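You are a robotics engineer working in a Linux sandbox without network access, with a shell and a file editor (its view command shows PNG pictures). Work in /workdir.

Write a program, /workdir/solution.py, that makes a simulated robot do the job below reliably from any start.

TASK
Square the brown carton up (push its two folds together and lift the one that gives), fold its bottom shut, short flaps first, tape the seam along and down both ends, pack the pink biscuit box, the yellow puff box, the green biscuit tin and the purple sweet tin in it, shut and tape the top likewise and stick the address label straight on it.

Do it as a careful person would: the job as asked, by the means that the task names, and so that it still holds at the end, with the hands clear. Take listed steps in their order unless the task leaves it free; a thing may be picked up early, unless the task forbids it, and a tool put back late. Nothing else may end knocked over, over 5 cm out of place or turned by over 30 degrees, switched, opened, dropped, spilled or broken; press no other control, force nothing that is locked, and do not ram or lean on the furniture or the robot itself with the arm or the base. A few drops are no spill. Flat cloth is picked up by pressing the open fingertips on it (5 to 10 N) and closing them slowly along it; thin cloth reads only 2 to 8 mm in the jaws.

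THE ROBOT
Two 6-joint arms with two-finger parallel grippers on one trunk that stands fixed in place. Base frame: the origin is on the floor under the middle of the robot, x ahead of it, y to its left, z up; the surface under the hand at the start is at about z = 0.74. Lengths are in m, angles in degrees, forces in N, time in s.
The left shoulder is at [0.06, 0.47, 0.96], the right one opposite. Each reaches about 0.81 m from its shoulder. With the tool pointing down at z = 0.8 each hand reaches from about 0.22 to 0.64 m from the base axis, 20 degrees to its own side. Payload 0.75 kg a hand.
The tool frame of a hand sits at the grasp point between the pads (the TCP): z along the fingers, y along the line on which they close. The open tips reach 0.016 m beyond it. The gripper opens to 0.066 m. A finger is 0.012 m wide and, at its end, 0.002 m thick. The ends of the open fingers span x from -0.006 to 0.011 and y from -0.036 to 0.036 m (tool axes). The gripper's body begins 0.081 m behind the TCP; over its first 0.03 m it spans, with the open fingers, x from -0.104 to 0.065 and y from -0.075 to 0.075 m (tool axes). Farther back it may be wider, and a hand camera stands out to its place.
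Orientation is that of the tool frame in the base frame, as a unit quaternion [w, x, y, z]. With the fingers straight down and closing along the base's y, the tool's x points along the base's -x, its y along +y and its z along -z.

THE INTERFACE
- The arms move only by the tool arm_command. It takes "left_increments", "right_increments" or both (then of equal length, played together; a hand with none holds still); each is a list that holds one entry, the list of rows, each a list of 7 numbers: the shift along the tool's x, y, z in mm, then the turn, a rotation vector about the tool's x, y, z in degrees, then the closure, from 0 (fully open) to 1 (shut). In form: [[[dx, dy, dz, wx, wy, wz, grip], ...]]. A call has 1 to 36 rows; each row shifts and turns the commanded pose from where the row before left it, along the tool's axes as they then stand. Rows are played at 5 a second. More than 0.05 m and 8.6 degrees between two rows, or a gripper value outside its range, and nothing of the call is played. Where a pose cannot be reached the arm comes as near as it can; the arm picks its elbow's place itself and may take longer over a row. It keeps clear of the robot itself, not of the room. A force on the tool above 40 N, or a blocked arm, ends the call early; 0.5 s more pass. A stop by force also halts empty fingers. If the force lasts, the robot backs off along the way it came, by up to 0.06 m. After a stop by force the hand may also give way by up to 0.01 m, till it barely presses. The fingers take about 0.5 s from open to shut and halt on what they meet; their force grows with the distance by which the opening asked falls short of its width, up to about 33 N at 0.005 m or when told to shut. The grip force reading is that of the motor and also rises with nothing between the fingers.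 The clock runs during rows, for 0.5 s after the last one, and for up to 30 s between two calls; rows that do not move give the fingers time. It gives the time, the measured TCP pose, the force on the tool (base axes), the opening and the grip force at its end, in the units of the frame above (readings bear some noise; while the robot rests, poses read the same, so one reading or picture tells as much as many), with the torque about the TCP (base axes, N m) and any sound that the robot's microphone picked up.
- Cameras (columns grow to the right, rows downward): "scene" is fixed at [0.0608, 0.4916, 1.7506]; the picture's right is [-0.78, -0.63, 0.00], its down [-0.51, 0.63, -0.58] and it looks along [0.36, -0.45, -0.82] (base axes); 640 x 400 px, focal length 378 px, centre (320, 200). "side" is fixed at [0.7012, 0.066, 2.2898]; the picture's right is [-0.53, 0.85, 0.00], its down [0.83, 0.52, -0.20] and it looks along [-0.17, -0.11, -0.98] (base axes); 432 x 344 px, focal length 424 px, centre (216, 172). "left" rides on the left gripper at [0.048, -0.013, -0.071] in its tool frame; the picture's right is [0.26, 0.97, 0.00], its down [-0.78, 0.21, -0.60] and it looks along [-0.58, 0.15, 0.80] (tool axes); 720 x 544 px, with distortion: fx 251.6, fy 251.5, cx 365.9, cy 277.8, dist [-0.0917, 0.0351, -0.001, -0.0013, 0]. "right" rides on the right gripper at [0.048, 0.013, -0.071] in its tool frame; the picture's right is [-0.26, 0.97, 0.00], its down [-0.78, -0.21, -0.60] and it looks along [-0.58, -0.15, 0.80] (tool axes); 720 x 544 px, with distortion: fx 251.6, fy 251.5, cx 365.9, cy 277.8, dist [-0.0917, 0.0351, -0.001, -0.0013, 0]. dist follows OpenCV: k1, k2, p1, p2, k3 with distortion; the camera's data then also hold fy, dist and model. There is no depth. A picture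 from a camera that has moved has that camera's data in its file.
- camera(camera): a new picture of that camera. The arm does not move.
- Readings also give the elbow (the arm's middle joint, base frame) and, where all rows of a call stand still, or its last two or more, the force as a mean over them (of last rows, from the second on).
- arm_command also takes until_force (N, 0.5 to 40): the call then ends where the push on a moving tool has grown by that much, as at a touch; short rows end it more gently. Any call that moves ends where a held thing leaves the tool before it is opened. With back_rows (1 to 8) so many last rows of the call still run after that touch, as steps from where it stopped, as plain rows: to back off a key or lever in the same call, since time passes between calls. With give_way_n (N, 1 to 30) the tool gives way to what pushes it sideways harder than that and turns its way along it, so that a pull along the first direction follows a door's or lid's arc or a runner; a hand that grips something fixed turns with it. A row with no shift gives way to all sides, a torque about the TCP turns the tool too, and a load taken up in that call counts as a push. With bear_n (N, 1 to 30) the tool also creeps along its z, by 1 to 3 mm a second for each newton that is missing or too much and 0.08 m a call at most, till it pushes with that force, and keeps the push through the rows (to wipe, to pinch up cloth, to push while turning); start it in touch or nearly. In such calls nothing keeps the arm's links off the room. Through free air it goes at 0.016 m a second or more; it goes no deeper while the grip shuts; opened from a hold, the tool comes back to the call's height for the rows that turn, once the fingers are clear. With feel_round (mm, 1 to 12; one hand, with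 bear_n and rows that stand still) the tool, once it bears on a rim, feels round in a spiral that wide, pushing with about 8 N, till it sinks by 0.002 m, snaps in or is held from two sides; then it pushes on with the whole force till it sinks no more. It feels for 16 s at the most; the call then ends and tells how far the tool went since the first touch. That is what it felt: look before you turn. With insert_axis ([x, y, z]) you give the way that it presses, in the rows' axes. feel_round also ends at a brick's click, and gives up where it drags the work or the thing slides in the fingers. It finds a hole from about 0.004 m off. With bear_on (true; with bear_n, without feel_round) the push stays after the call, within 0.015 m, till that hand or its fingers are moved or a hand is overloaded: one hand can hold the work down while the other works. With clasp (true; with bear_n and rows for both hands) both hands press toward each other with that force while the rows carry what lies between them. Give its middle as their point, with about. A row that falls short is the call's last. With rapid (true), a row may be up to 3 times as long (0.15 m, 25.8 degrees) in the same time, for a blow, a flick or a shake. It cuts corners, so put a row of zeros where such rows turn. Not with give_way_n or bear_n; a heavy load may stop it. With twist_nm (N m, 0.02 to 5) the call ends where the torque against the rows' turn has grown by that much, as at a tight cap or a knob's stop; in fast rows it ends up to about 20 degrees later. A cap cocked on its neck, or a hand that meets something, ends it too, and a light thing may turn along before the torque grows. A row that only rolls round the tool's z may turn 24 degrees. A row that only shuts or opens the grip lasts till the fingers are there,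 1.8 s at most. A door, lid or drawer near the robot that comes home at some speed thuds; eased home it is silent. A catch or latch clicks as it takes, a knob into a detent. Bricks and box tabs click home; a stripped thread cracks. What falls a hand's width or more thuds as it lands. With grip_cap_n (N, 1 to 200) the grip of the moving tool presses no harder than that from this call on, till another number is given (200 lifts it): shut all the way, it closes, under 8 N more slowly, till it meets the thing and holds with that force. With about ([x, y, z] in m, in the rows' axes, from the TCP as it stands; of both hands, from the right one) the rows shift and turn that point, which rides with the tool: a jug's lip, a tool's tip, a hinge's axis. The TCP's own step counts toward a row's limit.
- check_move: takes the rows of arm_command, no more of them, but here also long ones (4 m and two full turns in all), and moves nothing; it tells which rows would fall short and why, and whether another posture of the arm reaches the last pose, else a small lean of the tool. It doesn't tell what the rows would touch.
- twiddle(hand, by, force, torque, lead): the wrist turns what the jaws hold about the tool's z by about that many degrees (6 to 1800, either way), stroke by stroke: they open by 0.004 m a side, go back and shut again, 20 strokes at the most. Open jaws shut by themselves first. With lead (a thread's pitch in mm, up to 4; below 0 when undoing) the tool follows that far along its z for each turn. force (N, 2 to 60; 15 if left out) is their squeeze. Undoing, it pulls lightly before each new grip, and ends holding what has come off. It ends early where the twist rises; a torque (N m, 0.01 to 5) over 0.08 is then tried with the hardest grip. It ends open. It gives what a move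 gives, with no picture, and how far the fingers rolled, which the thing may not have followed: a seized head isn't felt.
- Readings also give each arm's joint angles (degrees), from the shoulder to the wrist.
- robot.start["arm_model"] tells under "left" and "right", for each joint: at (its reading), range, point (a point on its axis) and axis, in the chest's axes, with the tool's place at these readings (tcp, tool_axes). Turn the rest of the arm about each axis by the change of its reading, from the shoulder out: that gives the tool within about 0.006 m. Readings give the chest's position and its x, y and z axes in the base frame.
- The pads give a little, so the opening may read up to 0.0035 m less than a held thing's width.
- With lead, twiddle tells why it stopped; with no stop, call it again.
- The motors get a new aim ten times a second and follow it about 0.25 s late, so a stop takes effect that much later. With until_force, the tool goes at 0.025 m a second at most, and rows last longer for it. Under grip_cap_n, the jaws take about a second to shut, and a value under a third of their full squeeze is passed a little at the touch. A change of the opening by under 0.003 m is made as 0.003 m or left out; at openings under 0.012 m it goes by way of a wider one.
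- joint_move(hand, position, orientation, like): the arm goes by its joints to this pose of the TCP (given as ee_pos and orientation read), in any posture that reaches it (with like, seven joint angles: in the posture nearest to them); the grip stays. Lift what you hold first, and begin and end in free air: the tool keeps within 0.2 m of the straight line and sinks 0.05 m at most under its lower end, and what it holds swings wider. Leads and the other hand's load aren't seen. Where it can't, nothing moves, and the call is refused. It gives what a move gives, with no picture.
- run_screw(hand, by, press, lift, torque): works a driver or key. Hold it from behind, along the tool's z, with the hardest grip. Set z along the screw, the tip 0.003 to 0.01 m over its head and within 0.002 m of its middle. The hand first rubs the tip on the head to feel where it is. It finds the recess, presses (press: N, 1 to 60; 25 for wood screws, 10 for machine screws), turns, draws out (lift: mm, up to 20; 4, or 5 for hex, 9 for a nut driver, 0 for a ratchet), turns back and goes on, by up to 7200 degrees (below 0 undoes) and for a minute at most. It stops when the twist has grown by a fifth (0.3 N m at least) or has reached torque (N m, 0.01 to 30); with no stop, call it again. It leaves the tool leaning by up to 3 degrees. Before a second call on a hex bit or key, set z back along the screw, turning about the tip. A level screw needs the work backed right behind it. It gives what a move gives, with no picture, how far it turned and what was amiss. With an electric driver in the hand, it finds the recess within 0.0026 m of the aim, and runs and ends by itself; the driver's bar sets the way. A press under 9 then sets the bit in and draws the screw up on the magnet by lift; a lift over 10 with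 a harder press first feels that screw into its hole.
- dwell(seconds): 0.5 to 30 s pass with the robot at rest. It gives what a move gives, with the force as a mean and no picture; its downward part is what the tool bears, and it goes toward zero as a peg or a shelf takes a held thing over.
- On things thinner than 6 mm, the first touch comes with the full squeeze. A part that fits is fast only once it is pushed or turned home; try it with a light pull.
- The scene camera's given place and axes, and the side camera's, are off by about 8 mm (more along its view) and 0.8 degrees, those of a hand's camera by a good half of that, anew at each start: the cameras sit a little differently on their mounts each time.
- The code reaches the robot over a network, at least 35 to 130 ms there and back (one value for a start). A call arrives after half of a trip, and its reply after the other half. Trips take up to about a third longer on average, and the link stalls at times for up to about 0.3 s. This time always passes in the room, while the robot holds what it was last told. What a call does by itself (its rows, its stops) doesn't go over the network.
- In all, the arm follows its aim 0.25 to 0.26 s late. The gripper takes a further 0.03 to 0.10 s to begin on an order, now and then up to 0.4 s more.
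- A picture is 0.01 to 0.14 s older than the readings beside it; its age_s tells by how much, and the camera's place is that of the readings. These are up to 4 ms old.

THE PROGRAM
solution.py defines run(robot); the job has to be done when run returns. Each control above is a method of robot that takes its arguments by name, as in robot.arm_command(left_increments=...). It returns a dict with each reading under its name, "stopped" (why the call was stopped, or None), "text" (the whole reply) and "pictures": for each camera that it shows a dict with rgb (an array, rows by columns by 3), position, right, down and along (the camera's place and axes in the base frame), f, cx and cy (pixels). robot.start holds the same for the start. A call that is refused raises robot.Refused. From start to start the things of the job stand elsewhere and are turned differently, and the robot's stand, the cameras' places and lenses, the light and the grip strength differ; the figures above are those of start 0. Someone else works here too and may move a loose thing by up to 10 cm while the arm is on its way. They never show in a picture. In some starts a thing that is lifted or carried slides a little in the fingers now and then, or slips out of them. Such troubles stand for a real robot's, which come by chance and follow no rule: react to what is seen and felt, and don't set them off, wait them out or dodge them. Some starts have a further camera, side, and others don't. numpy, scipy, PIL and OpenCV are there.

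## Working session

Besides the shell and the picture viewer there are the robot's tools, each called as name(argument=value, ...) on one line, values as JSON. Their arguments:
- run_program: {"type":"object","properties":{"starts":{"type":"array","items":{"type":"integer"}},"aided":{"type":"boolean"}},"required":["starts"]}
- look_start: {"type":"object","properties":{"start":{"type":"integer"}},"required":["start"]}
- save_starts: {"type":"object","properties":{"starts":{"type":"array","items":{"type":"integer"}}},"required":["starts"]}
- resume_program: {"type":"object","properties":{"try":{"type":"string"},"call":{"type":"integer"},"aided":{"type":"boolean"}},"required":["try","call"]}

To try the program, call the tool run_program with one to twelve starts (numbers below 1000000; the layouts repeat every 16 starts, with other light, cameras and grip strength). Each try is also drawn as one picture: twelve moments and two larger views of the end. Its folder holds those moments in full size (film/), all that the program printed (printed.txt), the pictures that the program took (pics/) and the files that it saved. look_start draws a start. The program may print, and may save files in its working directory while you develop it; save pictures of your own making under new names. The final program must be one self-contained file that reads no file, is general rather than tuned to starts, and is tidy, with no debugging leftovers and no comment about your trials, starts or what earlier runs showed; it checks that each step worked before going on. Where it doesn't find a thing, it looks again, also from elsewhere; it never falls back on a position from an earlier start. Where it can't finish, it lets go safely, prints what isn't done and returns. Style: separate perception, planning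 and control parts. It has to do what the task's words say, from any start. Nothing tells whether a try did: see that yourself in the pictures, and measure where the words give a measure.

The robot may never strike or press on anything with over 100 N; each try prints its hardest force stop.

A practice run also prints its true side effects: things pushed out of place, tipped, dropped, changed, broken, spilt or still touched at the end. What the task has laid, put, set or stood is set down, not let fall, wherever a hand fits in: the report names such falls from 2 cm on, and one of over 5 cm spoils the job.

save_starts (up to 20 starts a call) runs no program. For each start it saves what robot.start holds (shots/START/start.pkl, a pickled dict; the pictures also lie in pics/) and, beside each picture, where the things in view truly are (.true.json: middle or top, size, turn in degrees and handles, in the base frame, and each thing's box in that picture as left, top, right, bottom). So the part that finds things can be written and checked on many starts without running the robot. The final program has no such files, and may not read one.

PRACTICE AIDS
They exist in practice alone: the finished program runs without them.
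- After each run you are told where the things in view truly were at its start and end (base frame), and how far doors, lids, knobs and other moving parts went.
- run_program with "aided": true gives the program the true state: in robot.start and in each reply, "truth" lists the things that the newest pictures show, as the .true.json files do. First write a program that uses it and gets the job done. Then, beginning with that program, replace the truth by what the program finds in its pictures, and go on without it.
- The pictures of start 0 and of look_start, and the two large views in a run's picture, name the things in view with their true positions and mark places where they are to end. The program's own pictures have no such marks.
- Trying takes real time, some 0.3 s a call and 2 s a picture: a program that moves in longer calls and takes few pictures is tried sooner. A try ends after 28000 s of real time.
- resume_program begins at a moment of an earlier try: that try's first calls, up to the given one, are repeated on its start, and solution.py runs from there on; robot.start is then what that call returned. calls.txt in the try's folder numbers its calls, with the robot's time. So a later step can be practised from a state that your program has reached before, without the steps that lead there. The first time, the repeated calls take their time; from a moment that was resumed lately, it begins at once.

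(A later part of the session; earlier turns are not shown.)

```bash
cd /workdir/dev; cat d_job.py z_run.py
```

```text
# ======================================================================
# The job
# ======================================================================

CALIBRATION_POSTURES = {
    "left": [(51, 18, 100, 58, 60, 28), (56, 36, 79, 50, 43, 38), (50, 44, 59, 43, 90, 53),
             (54, 30, 77, 10, 99, -20), (58, 45, 48, -39, 99, -61), (47, 34, 71, -32, 67, -86),
             (45, 27, 87, -29, 30, -117), (53, 50, 51, -9, 34, -160), (67, 29, 94, -55, 67, -29),
             (40, 46, 55, -164, -39, 21), (50, 44, 59, -137, -90, -127), (57, 52, 49, 138, -58, 46),
             (53, 40, 74, 144, -23, 55), (61, 31, 78, 129, -70, 90), (51, 42, 55, 154, -95, 117),
             (41, 48, 60, 42, 33, 164)],
    "right": [(38, 14, 107, 40, 76, -4), (44, 46, 63, 35, 104, 2), (66, 25, 94, -41, 88, -25),
              (52, 49, 51, -38, 92, -84), (64, 48, 58, -45, 48, -155), (36, 35, 74, -14, 35, -150),
              (43, 18, 102, -59, 30, -84), (51, 34, 82, -124, -47, -102), (57, 40, 60, -153, -90, -110),
              (37, 35, 76, -164, -24, 6), (66, 31, 85, 159, -21, -6), (50, 43, 55, 148, -49, 30),
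              (42, 39, 65, 161, -93, 102), (62, 20, 101, 124, -66, 119), (55, 28, 97, 65, 35, 36),
              (54, 38, 75, 11, 29, 164)]}
TAPING_PLACE = flat_pose(0.425, -0.035, 42)
BOTH_OPEN = dict.fromkeys(SIDE, OPEN)
BOTH_POINTED = dict.fromkeys(SIDE, closure(0.002))


def require(condition, otherwise):
    if not condition:
        raise Trouble(otherwise)


def is_near(A, B, distance, degrees=180):
    D = inv(A) @ B
    return np.linalg.norm(D[:2, 3]) < distance and abs(heading(D[:3, 0])) <= degrees


def both(pose_of):
    return {hand: pose_of(hand) for hand in SIDE}


class Job:
    """The steps of the job. Each looks first, and raises Trouble unless it sees or feels that it has worked."""

    def __init__(self, robot):
        self.body = Body(robot)
        self.left, self.right = self.body.arms.values()
        self.carton = None
        self.things = {}

    def steps(self):
        def shutting(side):
            return [(f"fold the short flaps of the {side}", self.fold_short_flaps),
                    (f"fold the long flaps of the {side}", self.fold_long_flaps), (f"tape the {side}", self.tape_seam)]

        return [("find the carton", self.calibrate), ("find the other things", self.survey),
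                ("square the carton up", self.square_up), ("stand it bottom up", self.stand_up), *shutting("bottom"),
                ("set the carton straight", self.set_straight), ("turn it over", self.turn_over),
                ("open its flaps wide", self.spread_flaps),
                *((f"pack the {name}", partial(self.pack, name)) for name in BOXES + TINS),
                *shutting("top"), ("stick the label on", self.stick_label), ("take the hands away", self.park)]

    # ---- looking

    def calibrate(self):
        body, views = self.body, []
        for hand in SIDE:
            body.place(hand, forward(hand, PARK))
        for hand, postures in CALIBRATION_POSTURES.items():
            for posture in postures:
                body.swing(**{hand: [np.array(posture, float)]})
                views += body.views(hand)
            body.swing(**{hand: [PARK]})
        carton = calibrate(views)
        require(carton, "the flat carton is not seen, or it was moved meanwhile")
        for arm in body.arms.values():
            arm.aim, arm.synced = arm.joints, False
        self.expect(carton)

    def survey(self):
        for hand, names in (("left", BOXES + TINS), ("right", (GUN, LABEL))):
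            for x, y, azimuth in ((0.43, 0.37, 0), (0.52, 0.3, -30), (0.34, 0.42, 30), (0.45, 0.55, 20), (0.6, 0.4, 0)):
                missing = [name for name in names if name not in self.things]
                if missing:
                    view = self.look(hand, (x, y * SIDE[hand], TABLE + 0.04), azimuth * SIDE[hand], 5, 0.33)
                    found = {name: find_thing(view, name) for name in missing}
                    self.things.update({name: place for name, place in found.items() if place is not None})
        missing = [name for name in (*BOXES, *TINS, GUN, LABEL) if name not in self.things]
        require(not missing, "not seen: " + ", ".join(missing))
        self.body.obstacles["leaflet"] = Obstacle(self.things[LABEL], [(0.11, -0.4, -0.1), (0.4, 0.25, 0.2)])

    def look(self, hand, target, azimuth, tilt, distance):
        self.body.travel({hand: OPEN}, **{hand: [viewpoint(hand, np.array(target), azimuth, tilt, distance)]})
        return self.body.views(hand)[0]

    def see_thing(self, name):
        hand = "left" if name in BOXES + TINS else "right"
        for azimuth, tilt, distance in ((0, 5, 0.25), (40, 15, 0.33), (-40, 15, 0.33)):
            place = find_thing(self.look(hand, self.things[name][:3, 3], azimuth, tilt, distance), name)
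            if place is not None:
                self.things[name] = place
                return place
        raise Trouble(f"the {name} is not seen")

    def expect(self, carton):
        frame = flat_pose(carton.x, carton.y, carton.yaw)
        self.body.obstacles["carton"] = Obstacle(frame, at(inv(frame), np.vstack(carton.solids())))
        self.carton = carton
        return carton

    def see_carton(self, *others, spread=(3, 8, 8, 8, 8), hands=tuple(SIDE)):
        """Measure the carton, which is as expected or like one of the others."""
        target = self.carton.middle[:3, 3]
        for azimuth, tilt, distance in ((50, 30, 0.33), (25, 20, 0.38), (80, 35, 0.38)):
            self.body.travel(dict.fromkeys(hands, OPEN),
                             **{hand: [viewpoint(hand, target, -SIDE[hand] * azimuth, tilt, distance)] for hand in hands})
            carton = find_carton(self.body.views(*hands), [self.carton, *others], np.array(spread, float))
            if carton:
                return self.expect(carton)
        raise Trouble("the carton is not seen as it should be")

    def push_both(self, frame, left, right):
        self.body.press(left=frame[:3, :3] @ left, right=frame[:3, :3] @ right)

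    # ---- squaring up

    def square_up(self):
        hands = [shifted(at_low_fold(), 0.016 * Y), shifted(round_rising_fold(2), -0.016 * Y)]
        place = roomiest([flat_pose(0.45, y, 0) for y in (0.03, 0.02, 0.04, 0.01, 0.05, 0.06)], hands, self.things)
        for _ in range(7):
            others = [Carton.lying_on(self.carton.base, shear) for shear in (FLAT, 60, 30)]
            carton = self.see_carton(*others, spread=(15, 0, 0, 0, 0))
            if abs(carton.shear) < 18:
                return
            if carton.shear > 80 and not is_near(carton.base, place, 0.014, 4):
                self.drag_flat(place)
            else:
                self.raise_walls()
        raise Trouble("the carton does not stay open")

    def drag_flat(self, place):
        body, base = self.body, self.carton.base

        def tips(hand, frame, up):
            return within_reach(hand, raised(frame @ on_flat_carton(hand), up))

        way = [blend(base, place, t) for t in (0.25, 0.5, 0.75, 1)]
        body.approach(0.12, BOTH_OPEN, **both(lambda h: [tips(h, base, 0.1), tips(h, base, 0.008), tips(h, place, 0)]))
        sunk = body.feel_down(*SIDE)
        body.press(left=-6 * Z, right=-6 * Z)
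        body.move(0.06, **both(lambda h: [tips(h, frame, 0.008 - sunk[h]) for frame in way]))
        lag = np.mean([(arm.goal - arm.pose)[:3, 3] for arm in body.arms.values()], axis=0) * (1, 1, 0)
        body.move(0.03, **both(lambda h: shifted(body.arms[h].goal, lag)))
        body.press(left=0, right=0)
        body.move(0.04, **both(lambda h: tips(h, place, 0.012)))
        body.move(0.15, **both(lambda h: tips(h, place, 0.1)))
        self.expect(Carton.lying_on(place, FLAT))

    def raise_walls(self):
        """Push the folds together, lift the right one, and bend the walls past square so that they stay open."""
        body, base, angle = self.body, self.carton.base, max(90 - self.carton.shear, 2.0)
        flat = angle < 10
        fold = round_rising_fold(2.0 if flat else angle, 0.006 if flat else 0.008)
        body.approach(0.12, {"left": OPEN, "right": closure(0.04)},
                      left=[base @ shifted(at_low_fold(), (0, 0.016, up)) for up in (0.11, 0.008)],
                      right=[base @ shifted(fold, (0, -0.016, up)) for up in (0.11, 0.008)])
        sunk = body.feel_down(*(SIDE if flat else ["left"]))
        level = {hand: (0.008 - sunk.get(hand, 0.008)) * Z for hand in SIDE}

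        def bend(frame, start, end, push, tilt, up=0.004):
            self.push_both(frame, (0, -push[0], -1), (0, push[0], -push[1]))
            right = [within_reach("right", shifted(frame @ round_rising_fold(a, up), level["right"]))
                     for a in np.linspace(start, end, 6)[1:]]
            stop = {"left": shifted(frame @ at_low_fold(tilt, 0.003 * (tilt > 30)), level["left"])} if tilt else {}
            body.move(0.05, right=right, **stop)

        self.push_both(base, (0, -3, -1), (0, 3, -flat))
        body.move(0.025, left=shifted(base @ at_low_fold(), level["left"]), right=shifted(base @ fold, level["right"]))
        if flat:
            bend(base, 2, 14, (6, 0), 20, 0.006)
            bend(base, 14, 18, (12, 2), 20, 0.006)
            angle = 18
        if angle < 50:
            bend(base, angle, 50, (9, 3), 20)
            angle = 50
        span = at(self.left.pose, FINGERTIP) - at(self.right.pose, FINGERTIP)
        require(span @ base[:3, 1] < 0.33, "the fold does not give")
        base = flat_pose(0.45, min(base[1, 3], -0.04), 0)
        for tilt in (28, 53):
            bend(base, angle, angle, (7, 3), tilt)
        for end, push in ((70, (6, 4)), (93, (4, 8))):
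            bend(base, angle, max(angle, end), push, 53)
            angle = max(angle, end)
        body.press(left=0, right=(0, 3, -12))
        body.move(0.05, left=shifted(self.left.goal, (0, 0.012, 0.015)), right=self.right.goal)
        body.move(0.15, left=[shifted(self.left.goal, d) for d in ((0, 0.01, 0.07), (0, 0.13, 0.13))])
        for start, push in ((93, (2, 9)), (107, (1, 6)), (121, (0, 4))):
            bend(base, start, start + 14, push, None, 0.002)
        body.press(left=0, right=0)
        body.move(0.04, right=[shifted(self.right.goal, (0, -back, up)) for back, up in ((0.015, 0.03), (0.04, 0.05), (0.07, 0.075))])
        body.move(0.15, right=shifted(self.right.goal, (0, -0.05, 0.04)))
        self.expect(Carton.lying_on(base, 9))

    def stand_up(self):
        """Take the carton by its short bottom flaps and stand it on the open top ones."""
        body, carton = self.body, self.carton
        if carton.stance != "lying":
            carton = self.see_carton(Carton.lying_on(flat_pose(0.45, -0.02, 0), 9), spread=(8, 0, 0, 0, 0))
        if carton.stance == "lying":
            standing = Carton.standing("bottom up", flat_pose(0.37, -0.015, 0), (0, 0, 0, 0))
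            way = [blend(carton.middle, standing.middle, a / 90) for a in range(0, 91, 10)]
            for frame, a in zip(way, range(0, 91, 10)):
                frame[2, 3] = TABLE + 0.012 + (HALF_HEIGHT + FLAP) * sind(a) + (HALF_WIDTH + CARD) * cosd(a)
            pinch = both(lambda h: carton.rim @ pinching_short_flap(h, carton.shear))
            carry = both(lambda h: [frame @ pose(HALF_HEIGHT * Z) @ pinching_short_flap(h, 2) for frame in way + [standing.middle]])
            back = pose(-0.075 * Z)
            body.approach(0.12, BOTH_OPEN, **both(lambda h: [shifted(pinch[h] @ back, (0, 0.03 * SIDE[h], 0.09)), pinch[h] @ back, *carry[h]]))
            body.move(0.08, **pinch)
            body.hold(4, left=SHUT, right=SHUT)
            require(all(0.0012 < arm.width < 0.006 for arm in body.arms.values()), "the flaps are not in the fingers")
            self.expect(standing)
            body.move(0.1, **carry)
            body.hold(3, left=closure(0.03), right=closure(0.03))
            body.move(0.1, **both(lambda h: pose(carry[h][-1][:3, 3] + (-0.01, 0, 0.085), tool(0, -10))))
            self.see_carton()

    # ---- shutting

    def fold_short_flaps(self):
        """Fold the short flaps in, crease them against their walls, and by that grip set the carton aslant."""
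        body, rim = self.body, self.see_carton().rim

        def pushing(hand, angle, radius=0.047, off=CARD):
            return within_reach(hand, rim @ over_short_wall(hand, *on_flap(angle, radius, off)))

        body.approach(0.1, BOTH_OPEN, **both(lambda h: [pushing(h, 0, 0.11, 0.035), pushing(h, 0, 0.055, 0.02), pushing(h, 80)]))
        for start, inward, down in ((0, 3, 0), (40, 1, 2)):
            self.push_both(rim, (0, -inward, -down), (0, inward, -down))
            body.move(0.05, **both(lambda h: [pushing(h, start + step) for step in range(0, 41, 10)]))
        body.press(left=-3 * Z, right=-3 * Z)
        body.move(0.05, **both(lambda h: [rim @ over_short_wall(h, 0.045, -0.01), rim @ over_short_wall(h, 0.04, -0.03)]))
        body.press(left=0, right=0)
        shutting = [closure(opening) for opening in (0.05, 0.036, 0.024, 0.016, 0.011, 0.011)]
        body.hold(6, cap=200, left=shutting, right=shutting)

        aslant = self.expect(Carton.standing(self.carton.stance, TAPING_PLACE, (*self.carton.flaps[:2], 95, 95))).rim
        lift = 0.012 if self.carton.stance == "bottom up" else 0.002
        way = [raised(blend(rim, aslant, t), lift) for t in np.linspace(0, 1, 6)] + [aslant]
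        body.move(0.07, **both(lambda h: [frame @ over_short_wall(h, 0.04, -0.03) for frame in way]))
        body.hold(4, left=OPEN, right=OPEN)
        body.move(0.1, **both(lambda h: [within_reach(h, aslant @ over_short_wall(h, *place), 0.585)
                                         for place in ((0.05, 0.01), (0.03, 0.11))]))
        near, far = self.carton.flaps[:2]
        carton = self.see_carton(*(self.carton.with_flaps(near, far, *short) for short in ((10, 95), (95, 10))))
        require(min(carton.flaps[2:]) > 60, "a short flap stands open")

    def fold_long_flaps(self):
        body, rim = self.body, self.carton.rim
        off = 0.022 + FLAP * sind(max(0, -min(self.carton.flaps[:2])))
        body.approach(0.1, BOTH_POINTED, **both(lambda h: [
            within_reach(h, rim @ on_long_flap(h, *place)) for place in ((0, 0.105, off), (0, 0.048, off), (0,), (95,))]))
        for start, end, inward, down in ((0, 0, 4, 0), (0, 40, 6, 2), (40, 70, 3, 6), (70, 95, 0, 9)):
            self.push_both(rim, (-inward, 0, -down), (inward, 0, -down))
            body.move(0.05, **both(lambda h: [rim @ on_long_flap(h, a) for a in np.linspace(start, end, 5)]))
        body.press(left=0, right=0)
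        body.move(0.1, **both(lambda h: [rim @ on_long_flap(h, 60), rim @ on_long_flap(h, 30),
                                         rim @ shifted(on_long_flap(h, 25), (0, 0.05 * SIDE[h], 0.06))]))
        self.expect(self.carton.with_flaps(45, 45, 95, 95))
        carton = self.see_carton(*(self.carton.with_flaps(*long, 95, 95) for long in ((0, 45), (45, 0))), spread=(3, 12, 12, 0, 0))
< truncated 65 characters >pen")

    def tape_seam(self):
        body, shut = self.body, (90, 90, 95, 95)
        rim = self.see_carton(self.carton.with_flaps(45, 45, 95, 95), spread=(3, 12, 12, 0, 0)).rim
        body.approach(0.1, {"left": OPEN}, left=[rim @ astride_seam(up) for up in (0.09, 0.03, 0)])
        body.press(left=-12 * Z)
        body.move(0.05, left=rim @ astride_seam(0))
        require((self.left.pose - self.left.goal)[2, 3] < 0.014, "the long flaps do not go down")
        self.expect(self.carton.with_flaps(*shut))
        rim = self.see_carton(spread=(2, 0, 0, 0, 0), hands=["right"]).rim
        self.take_gun()
        self.run_tape(rim)
        self.put_gun_back()
        require(self.seam_is_taped(), "the tape does not cover the seam and both ends")

    def take_gun(self):
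        body, right = self.body, self.right
        gun = self.see_thing(GUN)
        for _ in range(3):
            grasp, above = gun_grasp(gun, right.offsets)
            raising = gun_raising(shifted(gun, -0.05 * X))
            body.approach(0.1, {"right": closure(0.05)},
                          right=[above, blend(above, grasp, 0.45), grasp, *raising, raised(raising[-1], 0.15)])
            seen = find_thing(body.views("right")[0], GUN)
            if seen is None or is_near(seen, gun, 0.009, 4):
                break
            gun = self.things[GUN] = seen
            body.move(0.1, right=above)
        body.move(0.06, right=grasp)
        body.hold(5, cap=200, right=SHUT)
        require(0.0195 < right.width < 0.0226, "the handle of the tape gun is not in the fingers")
        right.held = GUN_OUTLINE
        body.move(0.05, right=raising[0])
        right.load = (0.25, np.zeros(3))
        body.move(0.1, right=raising[1:])
        right.load = GUN_LOAD
        body.move(0.12, right=raised(raising[-1], 0.15))

    def put_gun_back(self):
        body, right = self.body, self.right
        aside = np.clip(self.things[GUN][1, 3] + 0.375, 0, 0.02)
        gun = self.things[GUN] = shifted(self.things[GUN], (-0.005, -aside, 0))
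        grasp, above = gun_grasp(gun, right.offsets)
        lowering = gun_raising(shifted(gun, -0.045 * X))[::-1]
        body.approach(0.15, right=[raised(lowering[0], 0.17), raised(lowering[0], 0.01), *lowering, grasp])
        right.load = (0.25, np.zeros(3))
        body.move(0.1, right=lowering)
        body.move(0.05, right=grasp)
        right.held, right.load = NOTHING, NO_LOAD
        body.hold(6, right=[SHUT, SHUT, closure(0.05)])
        body.move(0.1, right=[grasp @ pose(-0.05 * Z), above])

    def run_tape(self, rim):
        """Roll the tape up the right end, along the seam and down the left end, and cut it by tipping the gun."""
        body, right = self.body, self.right
        wall, top, sink = END_WALL + ROLLER_RADIUS, 0.0015 + ROLLER_RADIUS, 0.0

        def roll(speed, along, up, *way):
            body.press(right=rim[:3, :3] @ (0, along, up))
            body.move(speed, right=[rim @ with_roller(*place) for place in way])

        def along_seam(y, pitch, down=9):
            roll(0.04, 3, -down, (y, top + sink, pitch))
            return np.clip(at(inv(rim) @ right.pose, right.push_point)[2] - top, -0.012, 0.01)

        right.push_point = at(inv(GUN_GRASP), ROLLER[:3, 3])
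        body.approach(0.12, right=[rim @ with_roller(*place) for place in (
            (-0.15, 0.06, -45), (-0.14, -0.038, -72), (-wall, 0, -65), (-0.05, top, -25), (0.06, top, -20), (wall, -0.036, 22))])
        body.press(left=-18 * Z)
        body.hold(2, left=OPEN)
        roll(0.04, 0, 0, (-wall - 0.008, -0.038, -72))
        roll(0.02, 7, 1, (-wall, -0.038, -72))
        roll(0.03, 7, 3, (-wall, -0.002, -65))
        roll(0.03, 3.5, 3, (-wall + 0.003, 0.010, -55), (-END_WALL - 0.002, top + 0.004, -45))
        roll(0.03, 2, -3, (-END_WALL + 0.008, top, -35))
        sink = along_seam(-0.095, -30)
        sink = along_seam(-0.05, -25)
        body.press(left=0)
        body.move(0.08, {"left": closure(0.002)}, left=[rim @ astride_seam(0.025), rim @ beside_seam(0.03), rim @ beside_seam(0.008)])
        body.press(left=-15 * Z)
        body.move(0.04, left=rim @ beside_seam(0))
        for place in ((0.01, -25), (0.06, -20), (0.09, 0, 8), (0.108, 22, 7)):
            sink = along_seam(*place)
        roll(0.03, 2, -3, (wall + 0.01, top / 2 + sink, 22))
        roll(0.03, 0, 0, (wall + 0.006, sink / 2 - 0.003, 22))
        roll(0.03, -7, 0, (wall, sink / 2 - 0.003, 22))
        roll(0.03, -7, -1, (wall, sink / 2 - 0.034, 22))
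        roll(0.02, -7, 0, (wall, sink / 2 - 0.034, 0))
        roll(0.04, 0, 0, (wall + 0.03, -0.034, 0))
        body.press(left=0)
        body.move(0.1, left=rim @ beside_seam(0.05))
        body.move(0.1, right=[rim @ with_roller(wall + 0.05, 0.03, -20), rim @ with_roller(0, 0.15, -20)])
        right.push_point = FINGERTIP

    def seam_is_taped(self):
        rim = self.carton.rim
        faces = {"top": (rim @ pose(0.0015 * Z), 0.104),
                 **both(lambda h: (rim @ pose((0, SIDE[h] * END_WALL, -0.016), rot_x(90)), 0.006))}
        seen = {name: [] for name in faces}
        for turn, tilt in ((0, 30), (25, 15)):
            for hand, s in SIDE.items():
                view = self.look(hand, at(rim, (0, 0.08 * s, 0)), self.carton.yaw - s * (90 - turn) - 20 * (s < 0), tilt, 0.24)
                for name in ("top", hand):
                    seen[name].append(tape_cover(view, *faces[name]))
            if all(np.mean(np.fmax.reduce(covers) == 1) > 0.85 for covers in seen.values()):
                return True
        return False

    # ---- turning over

    def set_straight(self):
        """Drag the carton between the fingertips till its ends face the arms."""
        body = self.body
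        places = [flat_pose(x, y, 0) for x in (0.38, 0.4) for y in (-0.02, -0.01, -0.03, 0, -0.04)]
        place = roomiest(places, [on_end_wall(hand, 0.083, 10, 90, 0, 0.01) for hand in SIDE], self.things)
        for _ in range(3):
            middle = self.see_carton(spread=(2, 0, 0, 0, 0)).middle
            if is_near(middle, place, 0.015, 5):
                return

            def tips(hand, frame, off=0.0, up=0.0):
                return within_reach(hand, frame @ on_end_wall(hand, up, 40, 90, -0.7 * heading(frame[:3, 0]), off), 0.583)

            body.approach(0.1, BOTH_POINTED, **both(lambda h: [tips(h, middle, 0.025, 0.1), tips(h, middle, 0.02)]))
            body.move(0.04, **both(lambda h: tips(h, middle)))
            straight = self.expect(Carton.standing("bottom up", place, self.carton.flaps)).middle
            for frame in (blend(middle, straight, t) for t in np.linspace(0, 1, 5)):
                self.push_both(frame, -6 * Y, 6 * Y)
                body.move(0.08, **both(lambda h: tips(h, frame)))
            body.press(left=0, right=0)
            body.move(0.08, **both(lambda h: [tips(h, straight, 0.015), tips(h, straight, 0.025, 0.1)]))
        raise Trouble("the carton does not follow the fingers")

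    def turn_over(self):
        """Hold the carton by its ends between the fingertips, and roll it over."""
        body = self.body
        if self.carton.stance == "bottom up":
            place = flat_pose(self.carton.x, self.carton.y, self.carton.yaw)

            def tips(*way):
                return both(lambda h: [place @ on_end_wall(h, up, rise, roll, 0, off) for up, rise, roll, off in way])

            rolling = [(0.19, 3, roll, 0) for roll in range(90, 271, 30)]
            body.approach(0.1, BOTH_POINTED, **tips((0.2, 25, 90, 0.02), (0.095, 12, 90, 0.011), *rolling, (0.083, 9, 270, 0)))
            body.move(0.04, **tips((0.095, 10, 90, 0)))
            self.push_both(place, -7 * Y, 7 * Y)
            body.hold(2, **BOTH_POINTED)
            body.move(0.09, **tips(*rolling, (0.095, 9, 270, 0)))
            body.move(0.03, **tips((0.083, 10, 270, 0)))
            self.expect(Carton.standing("upright", place, (0, 0, 0, 0)))
            body.press(left=0, right=0)
            body.move(0.04, **tips((0.083, 10, 270, 0.008), (0.11, 10, 270, 0.016)))
            body.move(0.15, **tips((0.22, 5, 270, 0.04)))
        self.see_carton()

    def spread_flaps(self):
        """Bend the long flaps outward, so that a hand fits between them."""
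        body, rim = self.body, self.carton.rim
        body.approach(0.1, BOTH_POINTED, **both(lambda h: [
            rim @ raised(inside_long_flap(h, -20), 0.06), rim @ inside_long_flap(h, -15), rim @ inside_long_flap(h, 80)]))
        for start, end, outward, down in ((-15, 20, 1, 0), (20, 50, 1, 1), (50, 80, 0, 2)):
            self.push_both(rim, (-outward, 0, -down), (outward, 0, -down))
            body.move(0.05, **both(lambda h: [rim @ inside_long_flap(h, a) for a in np.linspace(start, end, 4)]))
        body.press(left=0, right=0)
        body.move(0.1, **both(lambda h: [rim @ inside_long_flap(h, 50), rim @ inside_long_flap(h, 20),
                                         rim @ shifted(inside_long_flap(h, 20), (0, 0.05 * SIDE[h], 0.1))]))
        self.expect(self.carton.with_flaps(-30, -30, 0, 0))
        carton = self.see_carton(self.carton.with_flaps(0, 0, 0, 0), spread=(3, 15, 15, 8, 8))
        require(max(carton.flaps[:2]) < -10, "a long flap is still in the way")

    # ---- packing and labelling

    def pack(self, name):
        body, left = self.body, self.left
        body.travel(right=PARK)
        hold, size = gripping_goods(name), (BOX_SIZE if name in BOXES else TIN_SIZE)

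        def grasp_of(place):
            turn = wrap(heading(place[:3, 0]) + 70, 180) - 70 if name in BOXES else 0
            return flat_pose(*place[:2, 3], turn, place[2, 3]) @ hold

        grasp = grasp_of(self.see_thing(name))
        for _ in range(3):
            body.approach(0.15, {"left": OPEN}, left=[within_reach("left", raised(grasp, 0.13)), raised(grasp, 0.05), grasp])
            seen = find_thing(body.views("left")[0], name)
            if seen is None:
                break
            grasp, before, self.things[name] = grasp_of(seen), grasp, seen
            if is_near(grasp, before, 0.015, 10):
                break
            body.move(0.15, left=within_reach("left", raised(before, 0.13)))
        body.move(0.06, left=[raised(grasp, 0.03), grasp])
        body.hold(6, cap=9, left=SHUT)
        require(abs(left.width - size[1] + 0.001) < 0.004, f"the {name} is not in the fingers")
        left.held = block(inv(hold), size, (0, 0, -size[2] / 2))
        body.move(0.15, left=within_reach("left", raised(grasp, 0.12)))

        rim, place = self.carton.rim, place_in_carton(name)
        way = [within_reach("left", rim @ shifted(place, (-inward * place[0, 3], 0, up)) @ hold, 0.585)
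               for inward, up in ((1, 0.08 - place[2, 3] + size[2] + 0.02), (0.6, 0.1), (0.1, 0.02), (0, 0))]
        body.approach(0.1, left=way)
        require(left.width > size[1] - 0.006, f"the {name} has slipped out")
        body.move(0.08, left=way[2])
        body.move(0.04, left=way[3])
        require(left.width > size[1] - 0.006, f"the {name} has slipped out")
        left.held = NOTHING
        body.hold(3, left=closure(size[1] + 0.007))
        body.move(0.1, left=way[2::-1])

    def stick_label(self):
        body, right = self.body, self.right
        rim = self.see_carton(spread=(2, 0, 0, 0, 0)).rim
        label = self.see_thing(LABEL)
        body.approach(0.08, {"right": closure(0.026)}, right=[
            label @ pinching_label(*place) for place in ((-0.09, 0.07), (-0.075, 0), (-0.045, 0), (-0.035, 0.15, 80))])
        body.move(0.04, right=label @ pinching_label(-0.045, 0))
        body.hold(4, cap=200, right=SHUT)
        body.move(0.03, right=[label @ pinching_label(-0.043, 0.02), label @ pinching_label(-0.038, 0.05)])
        body.move(0.05, right=[label @ pinching_label(-0.038, 0.1, 65), label @ pinching_label(-0.038, 0.15, 80)])

        laying = [rim @ laying_label(*place) for place in ((-0.04, 0.15), (-0.024, 0.075), (-0.024, 0.06), (-0.036, 0.035), (-0.042, 0.008))]
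        body.approach(0.08, right=laying)
        body.move(0.04, right=laying[2:])
        body.approach(0.08, {"left": closure(0.04)}, left=[rim @ on_label(0.06, 0.07), rim @ on_label(0.045, 0.012)])
        self.dab(rim, 0.045, 0.01)
        body.move(0.03, right=[rim @ laying_label(-0.042, 0.011)] * 3, grips={"right": closure(0.012)})
        body.hold(3, right=closure(0.012))
        body.move(0.03, right=rim @ laying_label(-0.085, 0.016))
        body.move(0.1, right=rim @ touch((-0.08, -0.13, 0.08), tool(90, 45, 90), FINGERTIP))
        self.dab(rim, -0.02, -0.042)
        body.press(left=0)
        body.move(0.1, left=rim @ on_label(0, 0.08))
        for azimuth, tilt in ((-50, 15), (-10, 25), (-90, 30)):
            view = self.look("left", at(rim, (-0.03, 0, 0)), azimuth, tilt, 0.24)
            stuck = find_shape(view, white, label_shape, rim[2, 3] + 0.002, 180)
            if stuck is not None and is_near(rim, stuck, 0.06):
                return require(abs(wrap(heading(stuck[:3, 0]) - self.carton.yaw - 90, 180)) < 10, "the label is askew")
        raise Trouble("the label is not seen on the carton")

    def dab(self, rim, *places):
        """Press the label on at some places along it, and stay on the last."""
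        for along in places:
            self.body.press(left=0)
            self.body.move(0.06, left=[raised(self.left.goal, 0.01), rim @ on_label(along, 0.012)])
            self.body.press(left=-7 * Z)
            self.body.move(0.03, left=rim @ on_label(along, 0.001))

    # ---- ending, and getting out of trouble

    def park(self):
        self.body.travel(BOTH_OPEN, left=PARK, right=PARK)

    def let_go(self):
        """Lift the hands off the work, lay the tape gun back if it is held, and park."""
        body = self.body
        body.press(left=0, right=0)
        for hand, arm in body.arms.items():
            arm.push_point = FINGERTIP
            holds_gun = arm.held is GUN_OUTLINE and arm.width > 0.015
            if not holds_gun:
                arm.held, arm.load = NOTHING, NO_LOAD
                body.hold(3, **{hand: closure(arm.width + 0.014)})
            for height in (0.03, 0.05, 0.06):
                with suppress(Trouble):
                    body.move(0.1, **{hand: within_reach(hand, raised(arm.goal, height))})
        if len(self.right.held):
            self.put_gun_back()
        self.park()


def run(robot):
    job = Job(robot)
    steps = job.steps()
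    for number, (what, step) in enumerate(steps):
        for _ in range(3):
            try:
                step()
                break
            except (Trouble, robot.Refused) as trouble:
                print(f"Trouble in trying to {what}: {trouble}")
                with suppress(Trouble, robot.Refused):
                    job.let_go()
        else:
            print("Not done:", "; ".join(what for what, _ in steps[number:]))
            return
    print("The carton is packed, taped and labelled.")
```

```bash
cd /workdir/dev; cat a_geom.py c_control.py
```

```text
from contextlib import suppress
from functools import partial

import numpy as np
import cv2
from scipy.ndimage import map_coordinates
from scipy.optimize import least_squares
from scipy.spatial.transform import Rotation

# ======================================================================
# Geometry and kinematics
# ======================================================================

X, Y, Z = np.eye(3)
SIDE = {"left": 1, "right": -1}
TABLE = 0.74
JOINT_RANGE = np.array([[-175, 175], [-104, 70], [2, 178], [-175, 175], [-105, 126], [-175, 175]], float)
UPPER_ARM, UPPER_ARM_BEND = np.hypot(0.3, 0.06), np.arctan2(0.06, 0.3)
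FOREARM, HAND_LENGTH = 0.3, 0.2
TIP = 0.016


class Trouble(Exception):
    """A step of the job cannot be done or did not work."""


def unit(v):
    v = np.asarray(v, float)
    return v / np.linalg.norm(v)


def sind(deg):
    return np.sin(np.radians(deg))


def cosd(deg):
    return np.cos(np.radians(deg))


def wrap(deg, period=360.0):
    return (deg + period / 2) % period - period / 2


def heading(v):
    return np.degrees(np.arctan2(v[1], v[0]))


def rot_x(deg):
    c, s = cosd(deg), sind(deg)
    return np.array([[1, 0, 0], [0, c, -s], [0, s, c]])


def rot_y(deg):
    c, s = cosd(deg), sind(deg)
    return np.array([[c, 0, s], [0, 1, 0], [-s, 0, c]])


def rot_z(deg):
    c, s = cosd(deg), sind(deg)
    return np.array([[c, -s, 0], [s, c, 0], [0, 0, 1]])


def rot_vec(degrees):
    return cv2.Rodrigues(np.radians(np.asarray(degrees, float)))[0]


def turn_of(R):
    """Rotation vector of a matrix, in degrees."""
    return np.degrees(Rotation.from_matrix(R).as_rotvec())


def pose(p=(0, 0, 0), R=None):
    T = np.eye(4)
    T[:3, 3] = p
    if R is not None:
        T[:3, :3] = R
    return T


def flat_pose(x, y, yaw, z=TABLE):
    return pose((x, y, z), rot_z(yaw))


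def small_pose(v):
    """Pose from a shift in mm and a rotation vector in degrees."""
    return pose(np.asarray(v[:3]) / 1000, rot_vec(v[3:6]))


def inv(T):
    return pose(-T[:3, :3].T @ T[:3, 3], T[:3, :3].T)


def at(T, points):
    return np.asarray(points, float) @ T[:3, :3].T + T[:3, 3]


def shifted(T, d):
    return pose(T[:3, 3] + np.asarray(d, float), T[:3, :3])


def about(point, R):
    """The motion that turns by R about a point."""
    point = np.asarray(point, float)
    return pose(point - R @ point, R)


def blend(A, B, t):
    R = A[:3, :3] @ rot_vec(turn_of(A[:3, :3].T @ B[:3, :3]) * t)
    return pose(A[:3, 3] * (1 - t) + B[:3, 3] * t, R)


def square_up(R):
    u, _, v = np.linalg.svd(R)
    return u @ v


def tool(azimuth, tilt, roll=0.0):
    """Fingers leaning by tilt from straight down toward azimuth; at roll 0 the camera is on the low side."""
    return rot_z(azimuth) @ rot_y(180 - tilt) @ rot_z(roll)


def tip_pose(point, R):
    """The tool pose that has the middle of the fingertips at a point."""
    return pose(np.asarray(point, float) - TIP * R[:, 2], R)


def shoulder(hand):
    return np.array([0.06, 0.47 * SIDE[hand], 0.96])


def arm_frames(hand, q):
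    """Shoulder, elbow, wrist and TCP, and the frame after each joint."""
    s = SIDE[hand]
    R1 = rot_z(-s * q[0])
    R2 = R1 @ rot_y(q[1])
    R3 = R2 @ rot_y(q[2])
    R4 = R3 @ rot_z(-s * q[3])
    R5 = R4 @ rot_y(q[4])
    R6 = R5 @ rot_z(-s * q[5])
    elbow = shoulder(hand) + R2 @ (0.06, 0, 0.3)
    wrist = elbow + FOREARM * R3[:, 2]
    return (shoulder(hand), elbow, wrist, wrist + HAND_LENGTH * R6[:, 2]), (R1, R2, R3, R4, R5, R6)


def forward(hand, q):
    points, frames = arm_frames(hand, q)
    return pose(points[3], frames[5])


def inverse(hand, T, near=None):
    """Joint angles for a tool pose (the wrist posture closest to near), or None if it is too far."""
    s, R = SIDE[hand], T[:3, :3]
    w = T[:3, 3] - HAND_LENGTH * R[:, 2] - shoulder(hand)
    c = (w @ w - UPPER_ARM ** 2 - FOREARM ** 2) / (2 * UPPER_ARM * FOREARM)
    if abs(c) > 1:
        return None
    bend = np.arccos(c)
    lean = np.arctan2(np.hypot(w[0], w[1]), w[2]) - np.arctan2(FOREARM * np.sin(bend), UPPER_ARM + FOREARM * c)
    swing, lift, elbow = heading(w), np.degrees(lean - UPPER_ARM_BEND), np.degrees(bend + UPPER_ARM_BEND)
    M = (rot_z(swing) @ rot_y(lift + elbow)).T @ R
    pitch = np.degrees(np.arccos(np.clip(M[2, 2], -1, 1)))
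    found = [np.array([-s * swing, lift, elbow, -s * heading(k * M[:2, 2]), k * pitch,
                       -s * heading((-k * M[2, 0], k * M[2, 1]))]) for k in (1, -1)]
    return found[0] if near is None else min(found, key=lambda q: np.abs(q - near).sum())


def room_in_joints(q, offsets=0.0):
    """Degrees to the nearest joint limit; a nearly straight elbow counts as one."""
    if q is None:
        return -90.0
    q = q - offsets
    return float(min(np.min(q - JOINT_RANGE[:, 0]), np.min(JOINT_RANGE[:, 1] - q), q[2] - 18))


def jacobian(hand, q):
    (p0, p1, p2, p3), R = arm_frames(hand, q)
    s = SIDE[hand]
    axes = np.array([-s * R[0][:, 2], R[1][:, 1], R[2][:, 1], -s * R[3][:, 2], R[4][:, 1], -s * R[5][:, 2]])
    return np.vstack([np.cross(axes, p3 - np.array([p0, p0, p1, p2, p2, p2])).T, axes.T])


def gravity_torques(hand, q, load):
    """Joint torques from the arm's weight and a load (mass, place in the tool frame)."""
    (p0, p1, p2, p3), R = arm_frames(hand, q)
    J = jacobian(hand, q)
    masses = [(0.8, (p0 + p1) / 2 + 0.05 * R[1][:, 2], 2), (0.7, (p1 + p2) / 2, 3),
              (0.75, p2 + R[5] @ (-0.01, 0, 0.09), 6), (load[0], p3 + R[5] @ load[1], 6)]
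    torques = np.zeros(6)
    for mass, centre, joints in masses:
        weight = -9.81 * mass * Z
        torques[:joints] += (J.T @ np.r_[weight, np.cross(centre - p3, weight)])[:joints]
    return torques


# ======================================================================
# Control
# ======================================================================

ROW_TIME, ROW_SHIFT, ROW_TURN, CALL_ROWS = 0.2, 0.042, 7.0, 36
FULL_OPENING = 0.066
JOINT_GIVE = np.array([0.9, 0.14, 0.15, 0.55, 0.55, 1.0])     # degrees per N m
JOINT_PLAY = np.array([0.06, 0.27, 0.27, 0.1, 0.17, 0.12])    # degrees, from friction
PLAY_PER_TORQUE = np.array([0, 0.06, 0, 0, 0, 0])
NO_LOAD = (0.0, np.zeros(3))
NOTHING = np.zeros((0, 3))
OPEN, SHUT = 0.0, 1.0
FINGERTIP = np.array((0.0025, 0, 0.017))


def closure(opening):
    return float(np.clip(1 - opening / FULL_OPENING, 0, 1))


def camera_mount(hand):
    s = SIDE[hand]
    axes = [[0.256 * s, -0.776, -0.5763], [0.9666, 0.2063 * s, 0.152 * s], [0.001 * s, -0.596, 0.803]]
    return pose((0.048, -0.0133 * s, -0.0707), square_up(np.array(axes)))


class Arm:
    """One arm: its calibration, its last readings and the command that it holds."""

    def __init__(self, hand):
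        self.hand = hand
        self.offsets = np.zeros(6)
        self.mount = camera_mount(hand)
        self.cast = np.zeros(2)
        self.blind = np.False_
        self.read = None
        self.aim = None
        self.command = None
        self.synced = False
        self.lean = np.zeros(6)
        self.grip = OPEN
        self.load = NO_LOAD
        self.held = NOTHING
        self.push = np.zeros(3)
        self.push_point = FINGERTIP
        self.width = FULL_OPENING

    def take_readings(self, reply):
        joints = np.array(reply[self.hand + "_joint angles"], float)[[0, 1, 3, 4, 5, 6]]
        J = jacobian(self.hand, joints)[:3]
        miss = np.array(reply[self.hand + "_ee_pos"]) - forward(self.hand, joints)[:3, 3]
        self.read = joints + np.degrees(J.T @ np.linalg.solve(J @ J.T + 0.01 * np.eye(3), miss))
        self.width = reply[self.hand + "_width"]

    @property
    def joints(self):
        return self.read + self.offsets

    @property
    def pose(self):
        return forward(self.hand, self.joints)

    @property
    def goal(self):
        return forward(self.hand, self.aim)

    @property
    def outline(self):
        return np.vstack([HAND_OUTLINE, self.held])

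    def command_for(self, q, lean):
        """The pose to command so that the soft joints come to rest at q."""
        torques = gravity_torques(self.hand, q, self.load)
        play = JOINT_PLAY + PLAY_PER_TORQUE * np.abs(torques)
        lever = forward(self.hand, q)[:3, :3] @ self.push_point
        torques = torques - jacobian(self.hand, q).T @ np.r_[self.push, np.cross(lever, self.push)]
        return forward(self.hand, q - self.offsets - JOINT_GIVE * torques + play * lean)

    def joints_along(self, poses):
        q, path = self.aim, []
        for T in poses:
            q = inverse(self.hand, T, q)
            if room_in_joints(q, self.offsets) < 0:
                raise Trouble(f"the {self.hand} hand cannot reach {np.round(T[:3, 3], 3)}")
            path.append(q)
        return path


def row_between(A, B, grip):
    D = inv(A) @ B
    return [*(D[:3, 3] * 1000).tolist(), *turn_of(D[:3, :3]).tolist(), float(grip)]


def rows_needed(A, B, speed):
    """How many rows the step takes at a speed in m/s; turns are slowed in proportion."""
    step = min(ROW_SHIFT, speed * ROW_TIME)
    turn = min(ROW_TURN, 1.5 + 250 * step)
    return max(np.linalg.norm(B[:3, 3] - A[:3, 3]) / step, np.linalg.norm(turn_of(A[:3, :3].T @ B[:3, :3])) / turn)


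def joint_rows(hand, route):
    rows = []
    for start, end in zip(route, route[1:]):
        poses = [forward(hand, q) for q in np.linspace(start, end, 9)]
        count = int(8 * max(rows_needed(A, B, 1.0) for A, B in zip(poses, poses[1:]))) + 1
        rows += list(np.linspace(start, end, count + 1)[1:])
    return rows


class Body:
    """Both arms and the link to the robot."""

    def __init__(self, robot):
        self.robot = robot
        self.arms = {hand: Arm(hand) for hand in SIDE}
        self.obstacles = {}
        self.heard = ""
        self.note(robot.start)

    def note(self, reply):
        self.heard += "".join(line for line in reply.get("text", "").splitlines() if line.startswith("heard"))
        for arm in self.arms.values():
            arm.take_readings(reply)
        return reply

    def other(self, hand):
        return self.arms["left" if hand == "right" else "right"]

    def views(self, *hands):
        self.play({hand: [self.arms[hand].aim] for hand in hands})
        return [View(self.robot.camera(camera=hand)["pictures"][hand], self.arms[hand],
                     [at(self.other(hand).pose, HAND_OUTLINE)]) for hand in hands]

    def place(self, hand, T):
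        """Go to a pose by a joint move, after which the commanded pose is known exactly."""
        arm = self.arms[hand]
        q = inverse(hand, T, arm.joints)
        lean = np.clip((q - arm.joints) / 0.3, -1, 1)
        command = arm.command_for(q, lean)
        x, y, z, w = Rotation.from_matrix(command[:3, :3]).as_quat()
        like = np.insert(q - arm.offsets, 2, 0.0)
        self.note(self.robot.joint_move(hand=hand, position=command[:3, 3].tolist(),
                                        orientation=[w, x, y, z], like=like.tolist()))
        arm.aim, arm.lean, arm.command, arm.synced = q, lean, command, True

    def resync(self, *hands):
        """In free air, renew the commanded pose of hands that were stopped."""
        for hand in hands:
            if not self.arms[hand].synced:
                self.place(hand, self.arms[hand].goal)

    def play(self, paths, grips=None, **options):
        """Play joint paths, one entry a row."""
        count = max(len(path) for path in paths.values())
        steps = {}
        for hand, path in paths.items():
            arm = self.arms[hand]
            grip = (grips or {}).get(hand, arm.grip)
            grip = [grip] * count if np.isscalar(grip) else list(grip) + [grip[-1]] * count
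            q, lean, steps[hand] = arm.aim, arm.lean, []
            for i in range(count):
                ahead = path[min(i, len(path) - 1)]
                lean, q = np.clip(lean + (ahead - q) / 0.15, -1, 1), ahead
                steps[hand].append((q, lean, arm.command_for(q, lean), grip[i]))
        while any(steps.values()):
            steps = self.split_long_rows(steps)
            count = len(next(iter(steps.values())))
            size = int(np.ceil(count / np.ceil(count / CALL_ROWS)))
            stopped, done = self.send({hand: s[:size] for hand, s in steps.items()}, options)
            if stopped and not self.only_card_gave_way(stopped):
                raise Trouble(stopped)
            steps = {hand: s[done:] for hand, s in steps.items()}

    def only_card_gave_way(self, stopped):
        """A flap that folds away between the fingers is reported like a lost load."""
        return "left the tool" in stopped and not any(len(arm.held) for arm in self.arms.values())

    def split_long_rows(self, steps):
        before = {hand: (arm.aim, arm.lean, arm.command, arm.grip) for hand, arm in self.arms.items()}
        result = {hand: [] for hand in steps}
        for row in zip(*steps.values()):
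            pairs = {hand: (before[hand], step) for hand, step in zip(steps, row)}
            parts = int(max(rows_needed(a[2], b[2], 1.0) for a, b in pairs.values()) / 1.17) + 1
            for hand, (a, b) in pairs.items():
                for t in np.arange(1, parts + 1) / parts:
                    result[hand].append((a[0] + (b[0] - a[0]) * t, b[1], blend(a[2], b[2], t), b[3]))
                before[hand] = b
        return result

    def send(self, steps, options):
        rows = {}
        for hand, part in steps.items():
            commands = [self.arms[hand].command] + [step[2] for step in part]
            rows[hand + "_increments"] = [[row_between(A, step[2], step[3]) for A, step in zip(commands, part)]]
        reply = self.note(self.robot.arm_command(**rows, **options))
        stopped = reply["stopped"] or ("out of reach" if "out of reach" in reply["text"] else None)
        done = len(part)
        digits = stopped.split("row ")[1].split()[0].strip(":,;") if "row " in (stopped or "") else ""
        if digits.isdigit():
            done = int(np.clip(int(digits), 1, done))
        for hand, part in steps.items():
            arm = self.arms[hand]
            if stopped:
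                self.follow_stop(arm, part, done - 1, stopped)
            else:
                arm.aim, arm.lean, arm.command, arm.grip = part[-1]
        return stopped, done

    def follow_stop(self, arm, part, row, why):
        """Work out where a stop has left the commanded pose."""
        measured = forward(arm.hand, arm.read)
        arm.grip, arm.lean = part[row][3], part[row][1]
        if "row's line" in why:
            line = [arm.command] + [step[2] for step in part]
            along = [blend(line[row], line[row + 1], t) for t in np.linspace(-2, 1, 61)]
            arm.command = min(along, key=lambda T: np.linalg.norm(T[:3, 3] - measured[:3, 3]))
        else:
            arm.command = arm.command_for(arm.joints, 0) if "left the tool" in why else measured
        arm.aim, arm.synced = arm.joints, False

    def move(self, speed, grips=None, **waypoints):
        """Straight tool moves through waypoints; with both hands the waypoints are passed together."""
        waypoints = {hand: [w] if isinstance(w, np.ndarray) else list(w) for hand, w in waypoints.items()}
        last = {hand: self.arms[hand].goal for hand in waypoints}
        legs = [{hand: w[min(i, len(w) - 1)] for hand, w in waypoints.items()}
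                for i in range(max(len(w) for w in waypoints.values()))]
        ends = [last] + legs
        lengths = [max(1e-6, *(rows_needed(a[h], b[h], speed) for h in a)) for a, b in zip(ends, legs)]
        lengths = [np.ceil(n) if n > 1.5 else n for n in lengths]
        marks = np.r_[0, np.cumsum(lengths)]
        poses = {hand: [] for hand in waypoints}
        for s in np.linspace(0, marks[-1], max(1, int(np.ceil(marks[-1] - 1e-3))) + 1)[1:]:
            i = min(len(legs) - 1, int(np.searchsorted(marks, s) - 1))
            for hand in poses:
                poses[hand].append(blend(ends[i][hand], legs[i][hand], (s - marks[i]) / lengths[i]))
        paths = {hand: self.arms[hand].joints_along(p) for hand, p in poses.items()}
        self.play(paths, grips)

    def swing(self, grips=None, **routes):
        """Free moves through joint waypoints."""
        paths = {hand: joint_rows(hand, [self.arms[hand].aim, *route]) for hand, route in routes.items()}
        self.play(paths, grips)

    def travel(self, grips=None, **targets):
        """Go round all obstacles to joint angles, or to the first of some poses that are to be passed next."""
        self.resync(*targets)
        now = {hand: arm.aim for hand, arm in self.arms.items()}
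        routes = {}
        for hand, target in targets.items():
            arm, other = self.arms[hand], self.other(hand)
            end = posture_for(hand, target, arm.aim, arm.offsets) if isinstance(target, list) else target
            obstacles = [*self.obstacles.values(), Obstacle(forward(other.hand, now[other.hand]), other.outline)]
            routes[hand] = find_route(hand, arm.outline, arm.aim, end, obstacles)
            now[hand] = end
        if len(routes) == 2 and pass_freely({hand: [self.arms[hand].aim, *route] for hand, route in routes.items()}):
            return self.swing(grips, **routes)
        for hand, route in routes.items():
            self.swing(grips, **{hand: route})

    def approach(self, speed, grips=None, **ways):
        """Travel to the first pose of each way and move through the second; the rest only choose the posture."""
        self.travel(grips, **ways)
        self.move(speed, **{hand: way[1] for hand, way in ways.items()})

    def press(self, **forces):
        """Set the force with which hands bear on what they touch in the next moves."""
        for hand, force in forces.items():
            self.arms[hand].push = np.zeros(3) + force

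    def hold(self, rows=1, cap=None, **grips):
        """Stand still and work the fingers."""
        self.play({hand: [self.arms[hand].aim] * rows for hand in grips}, grips, **({"grip_cap_n": cap} if cap else {}))

    def feel_down(self, *hands):
        """Lower hands step by step till they meet a surface. Returns how far each has sunk."""
        start = {hand: self.arms[hand].goal[2, 3] for hand in hands}
        moving = list(hands)
        for _ in range(9):
            before = {hand: self.arms[hand].pose[2, 3] for hand in moving}
            self.move(0.02, **{hand: shifted(self.arms[hand].goal, -0.0025 * Z) for hand in moving})
            moving = [hand for hand in moving if before[hand] - self.arms[hand].pose[2, 3] > 0.0011]
            if not moving:
                return {hand: start[hand] - self.arms[hand].pose[2, 3] for hand in hands}
        raise Trouble("the fingertips meet nothing")
```

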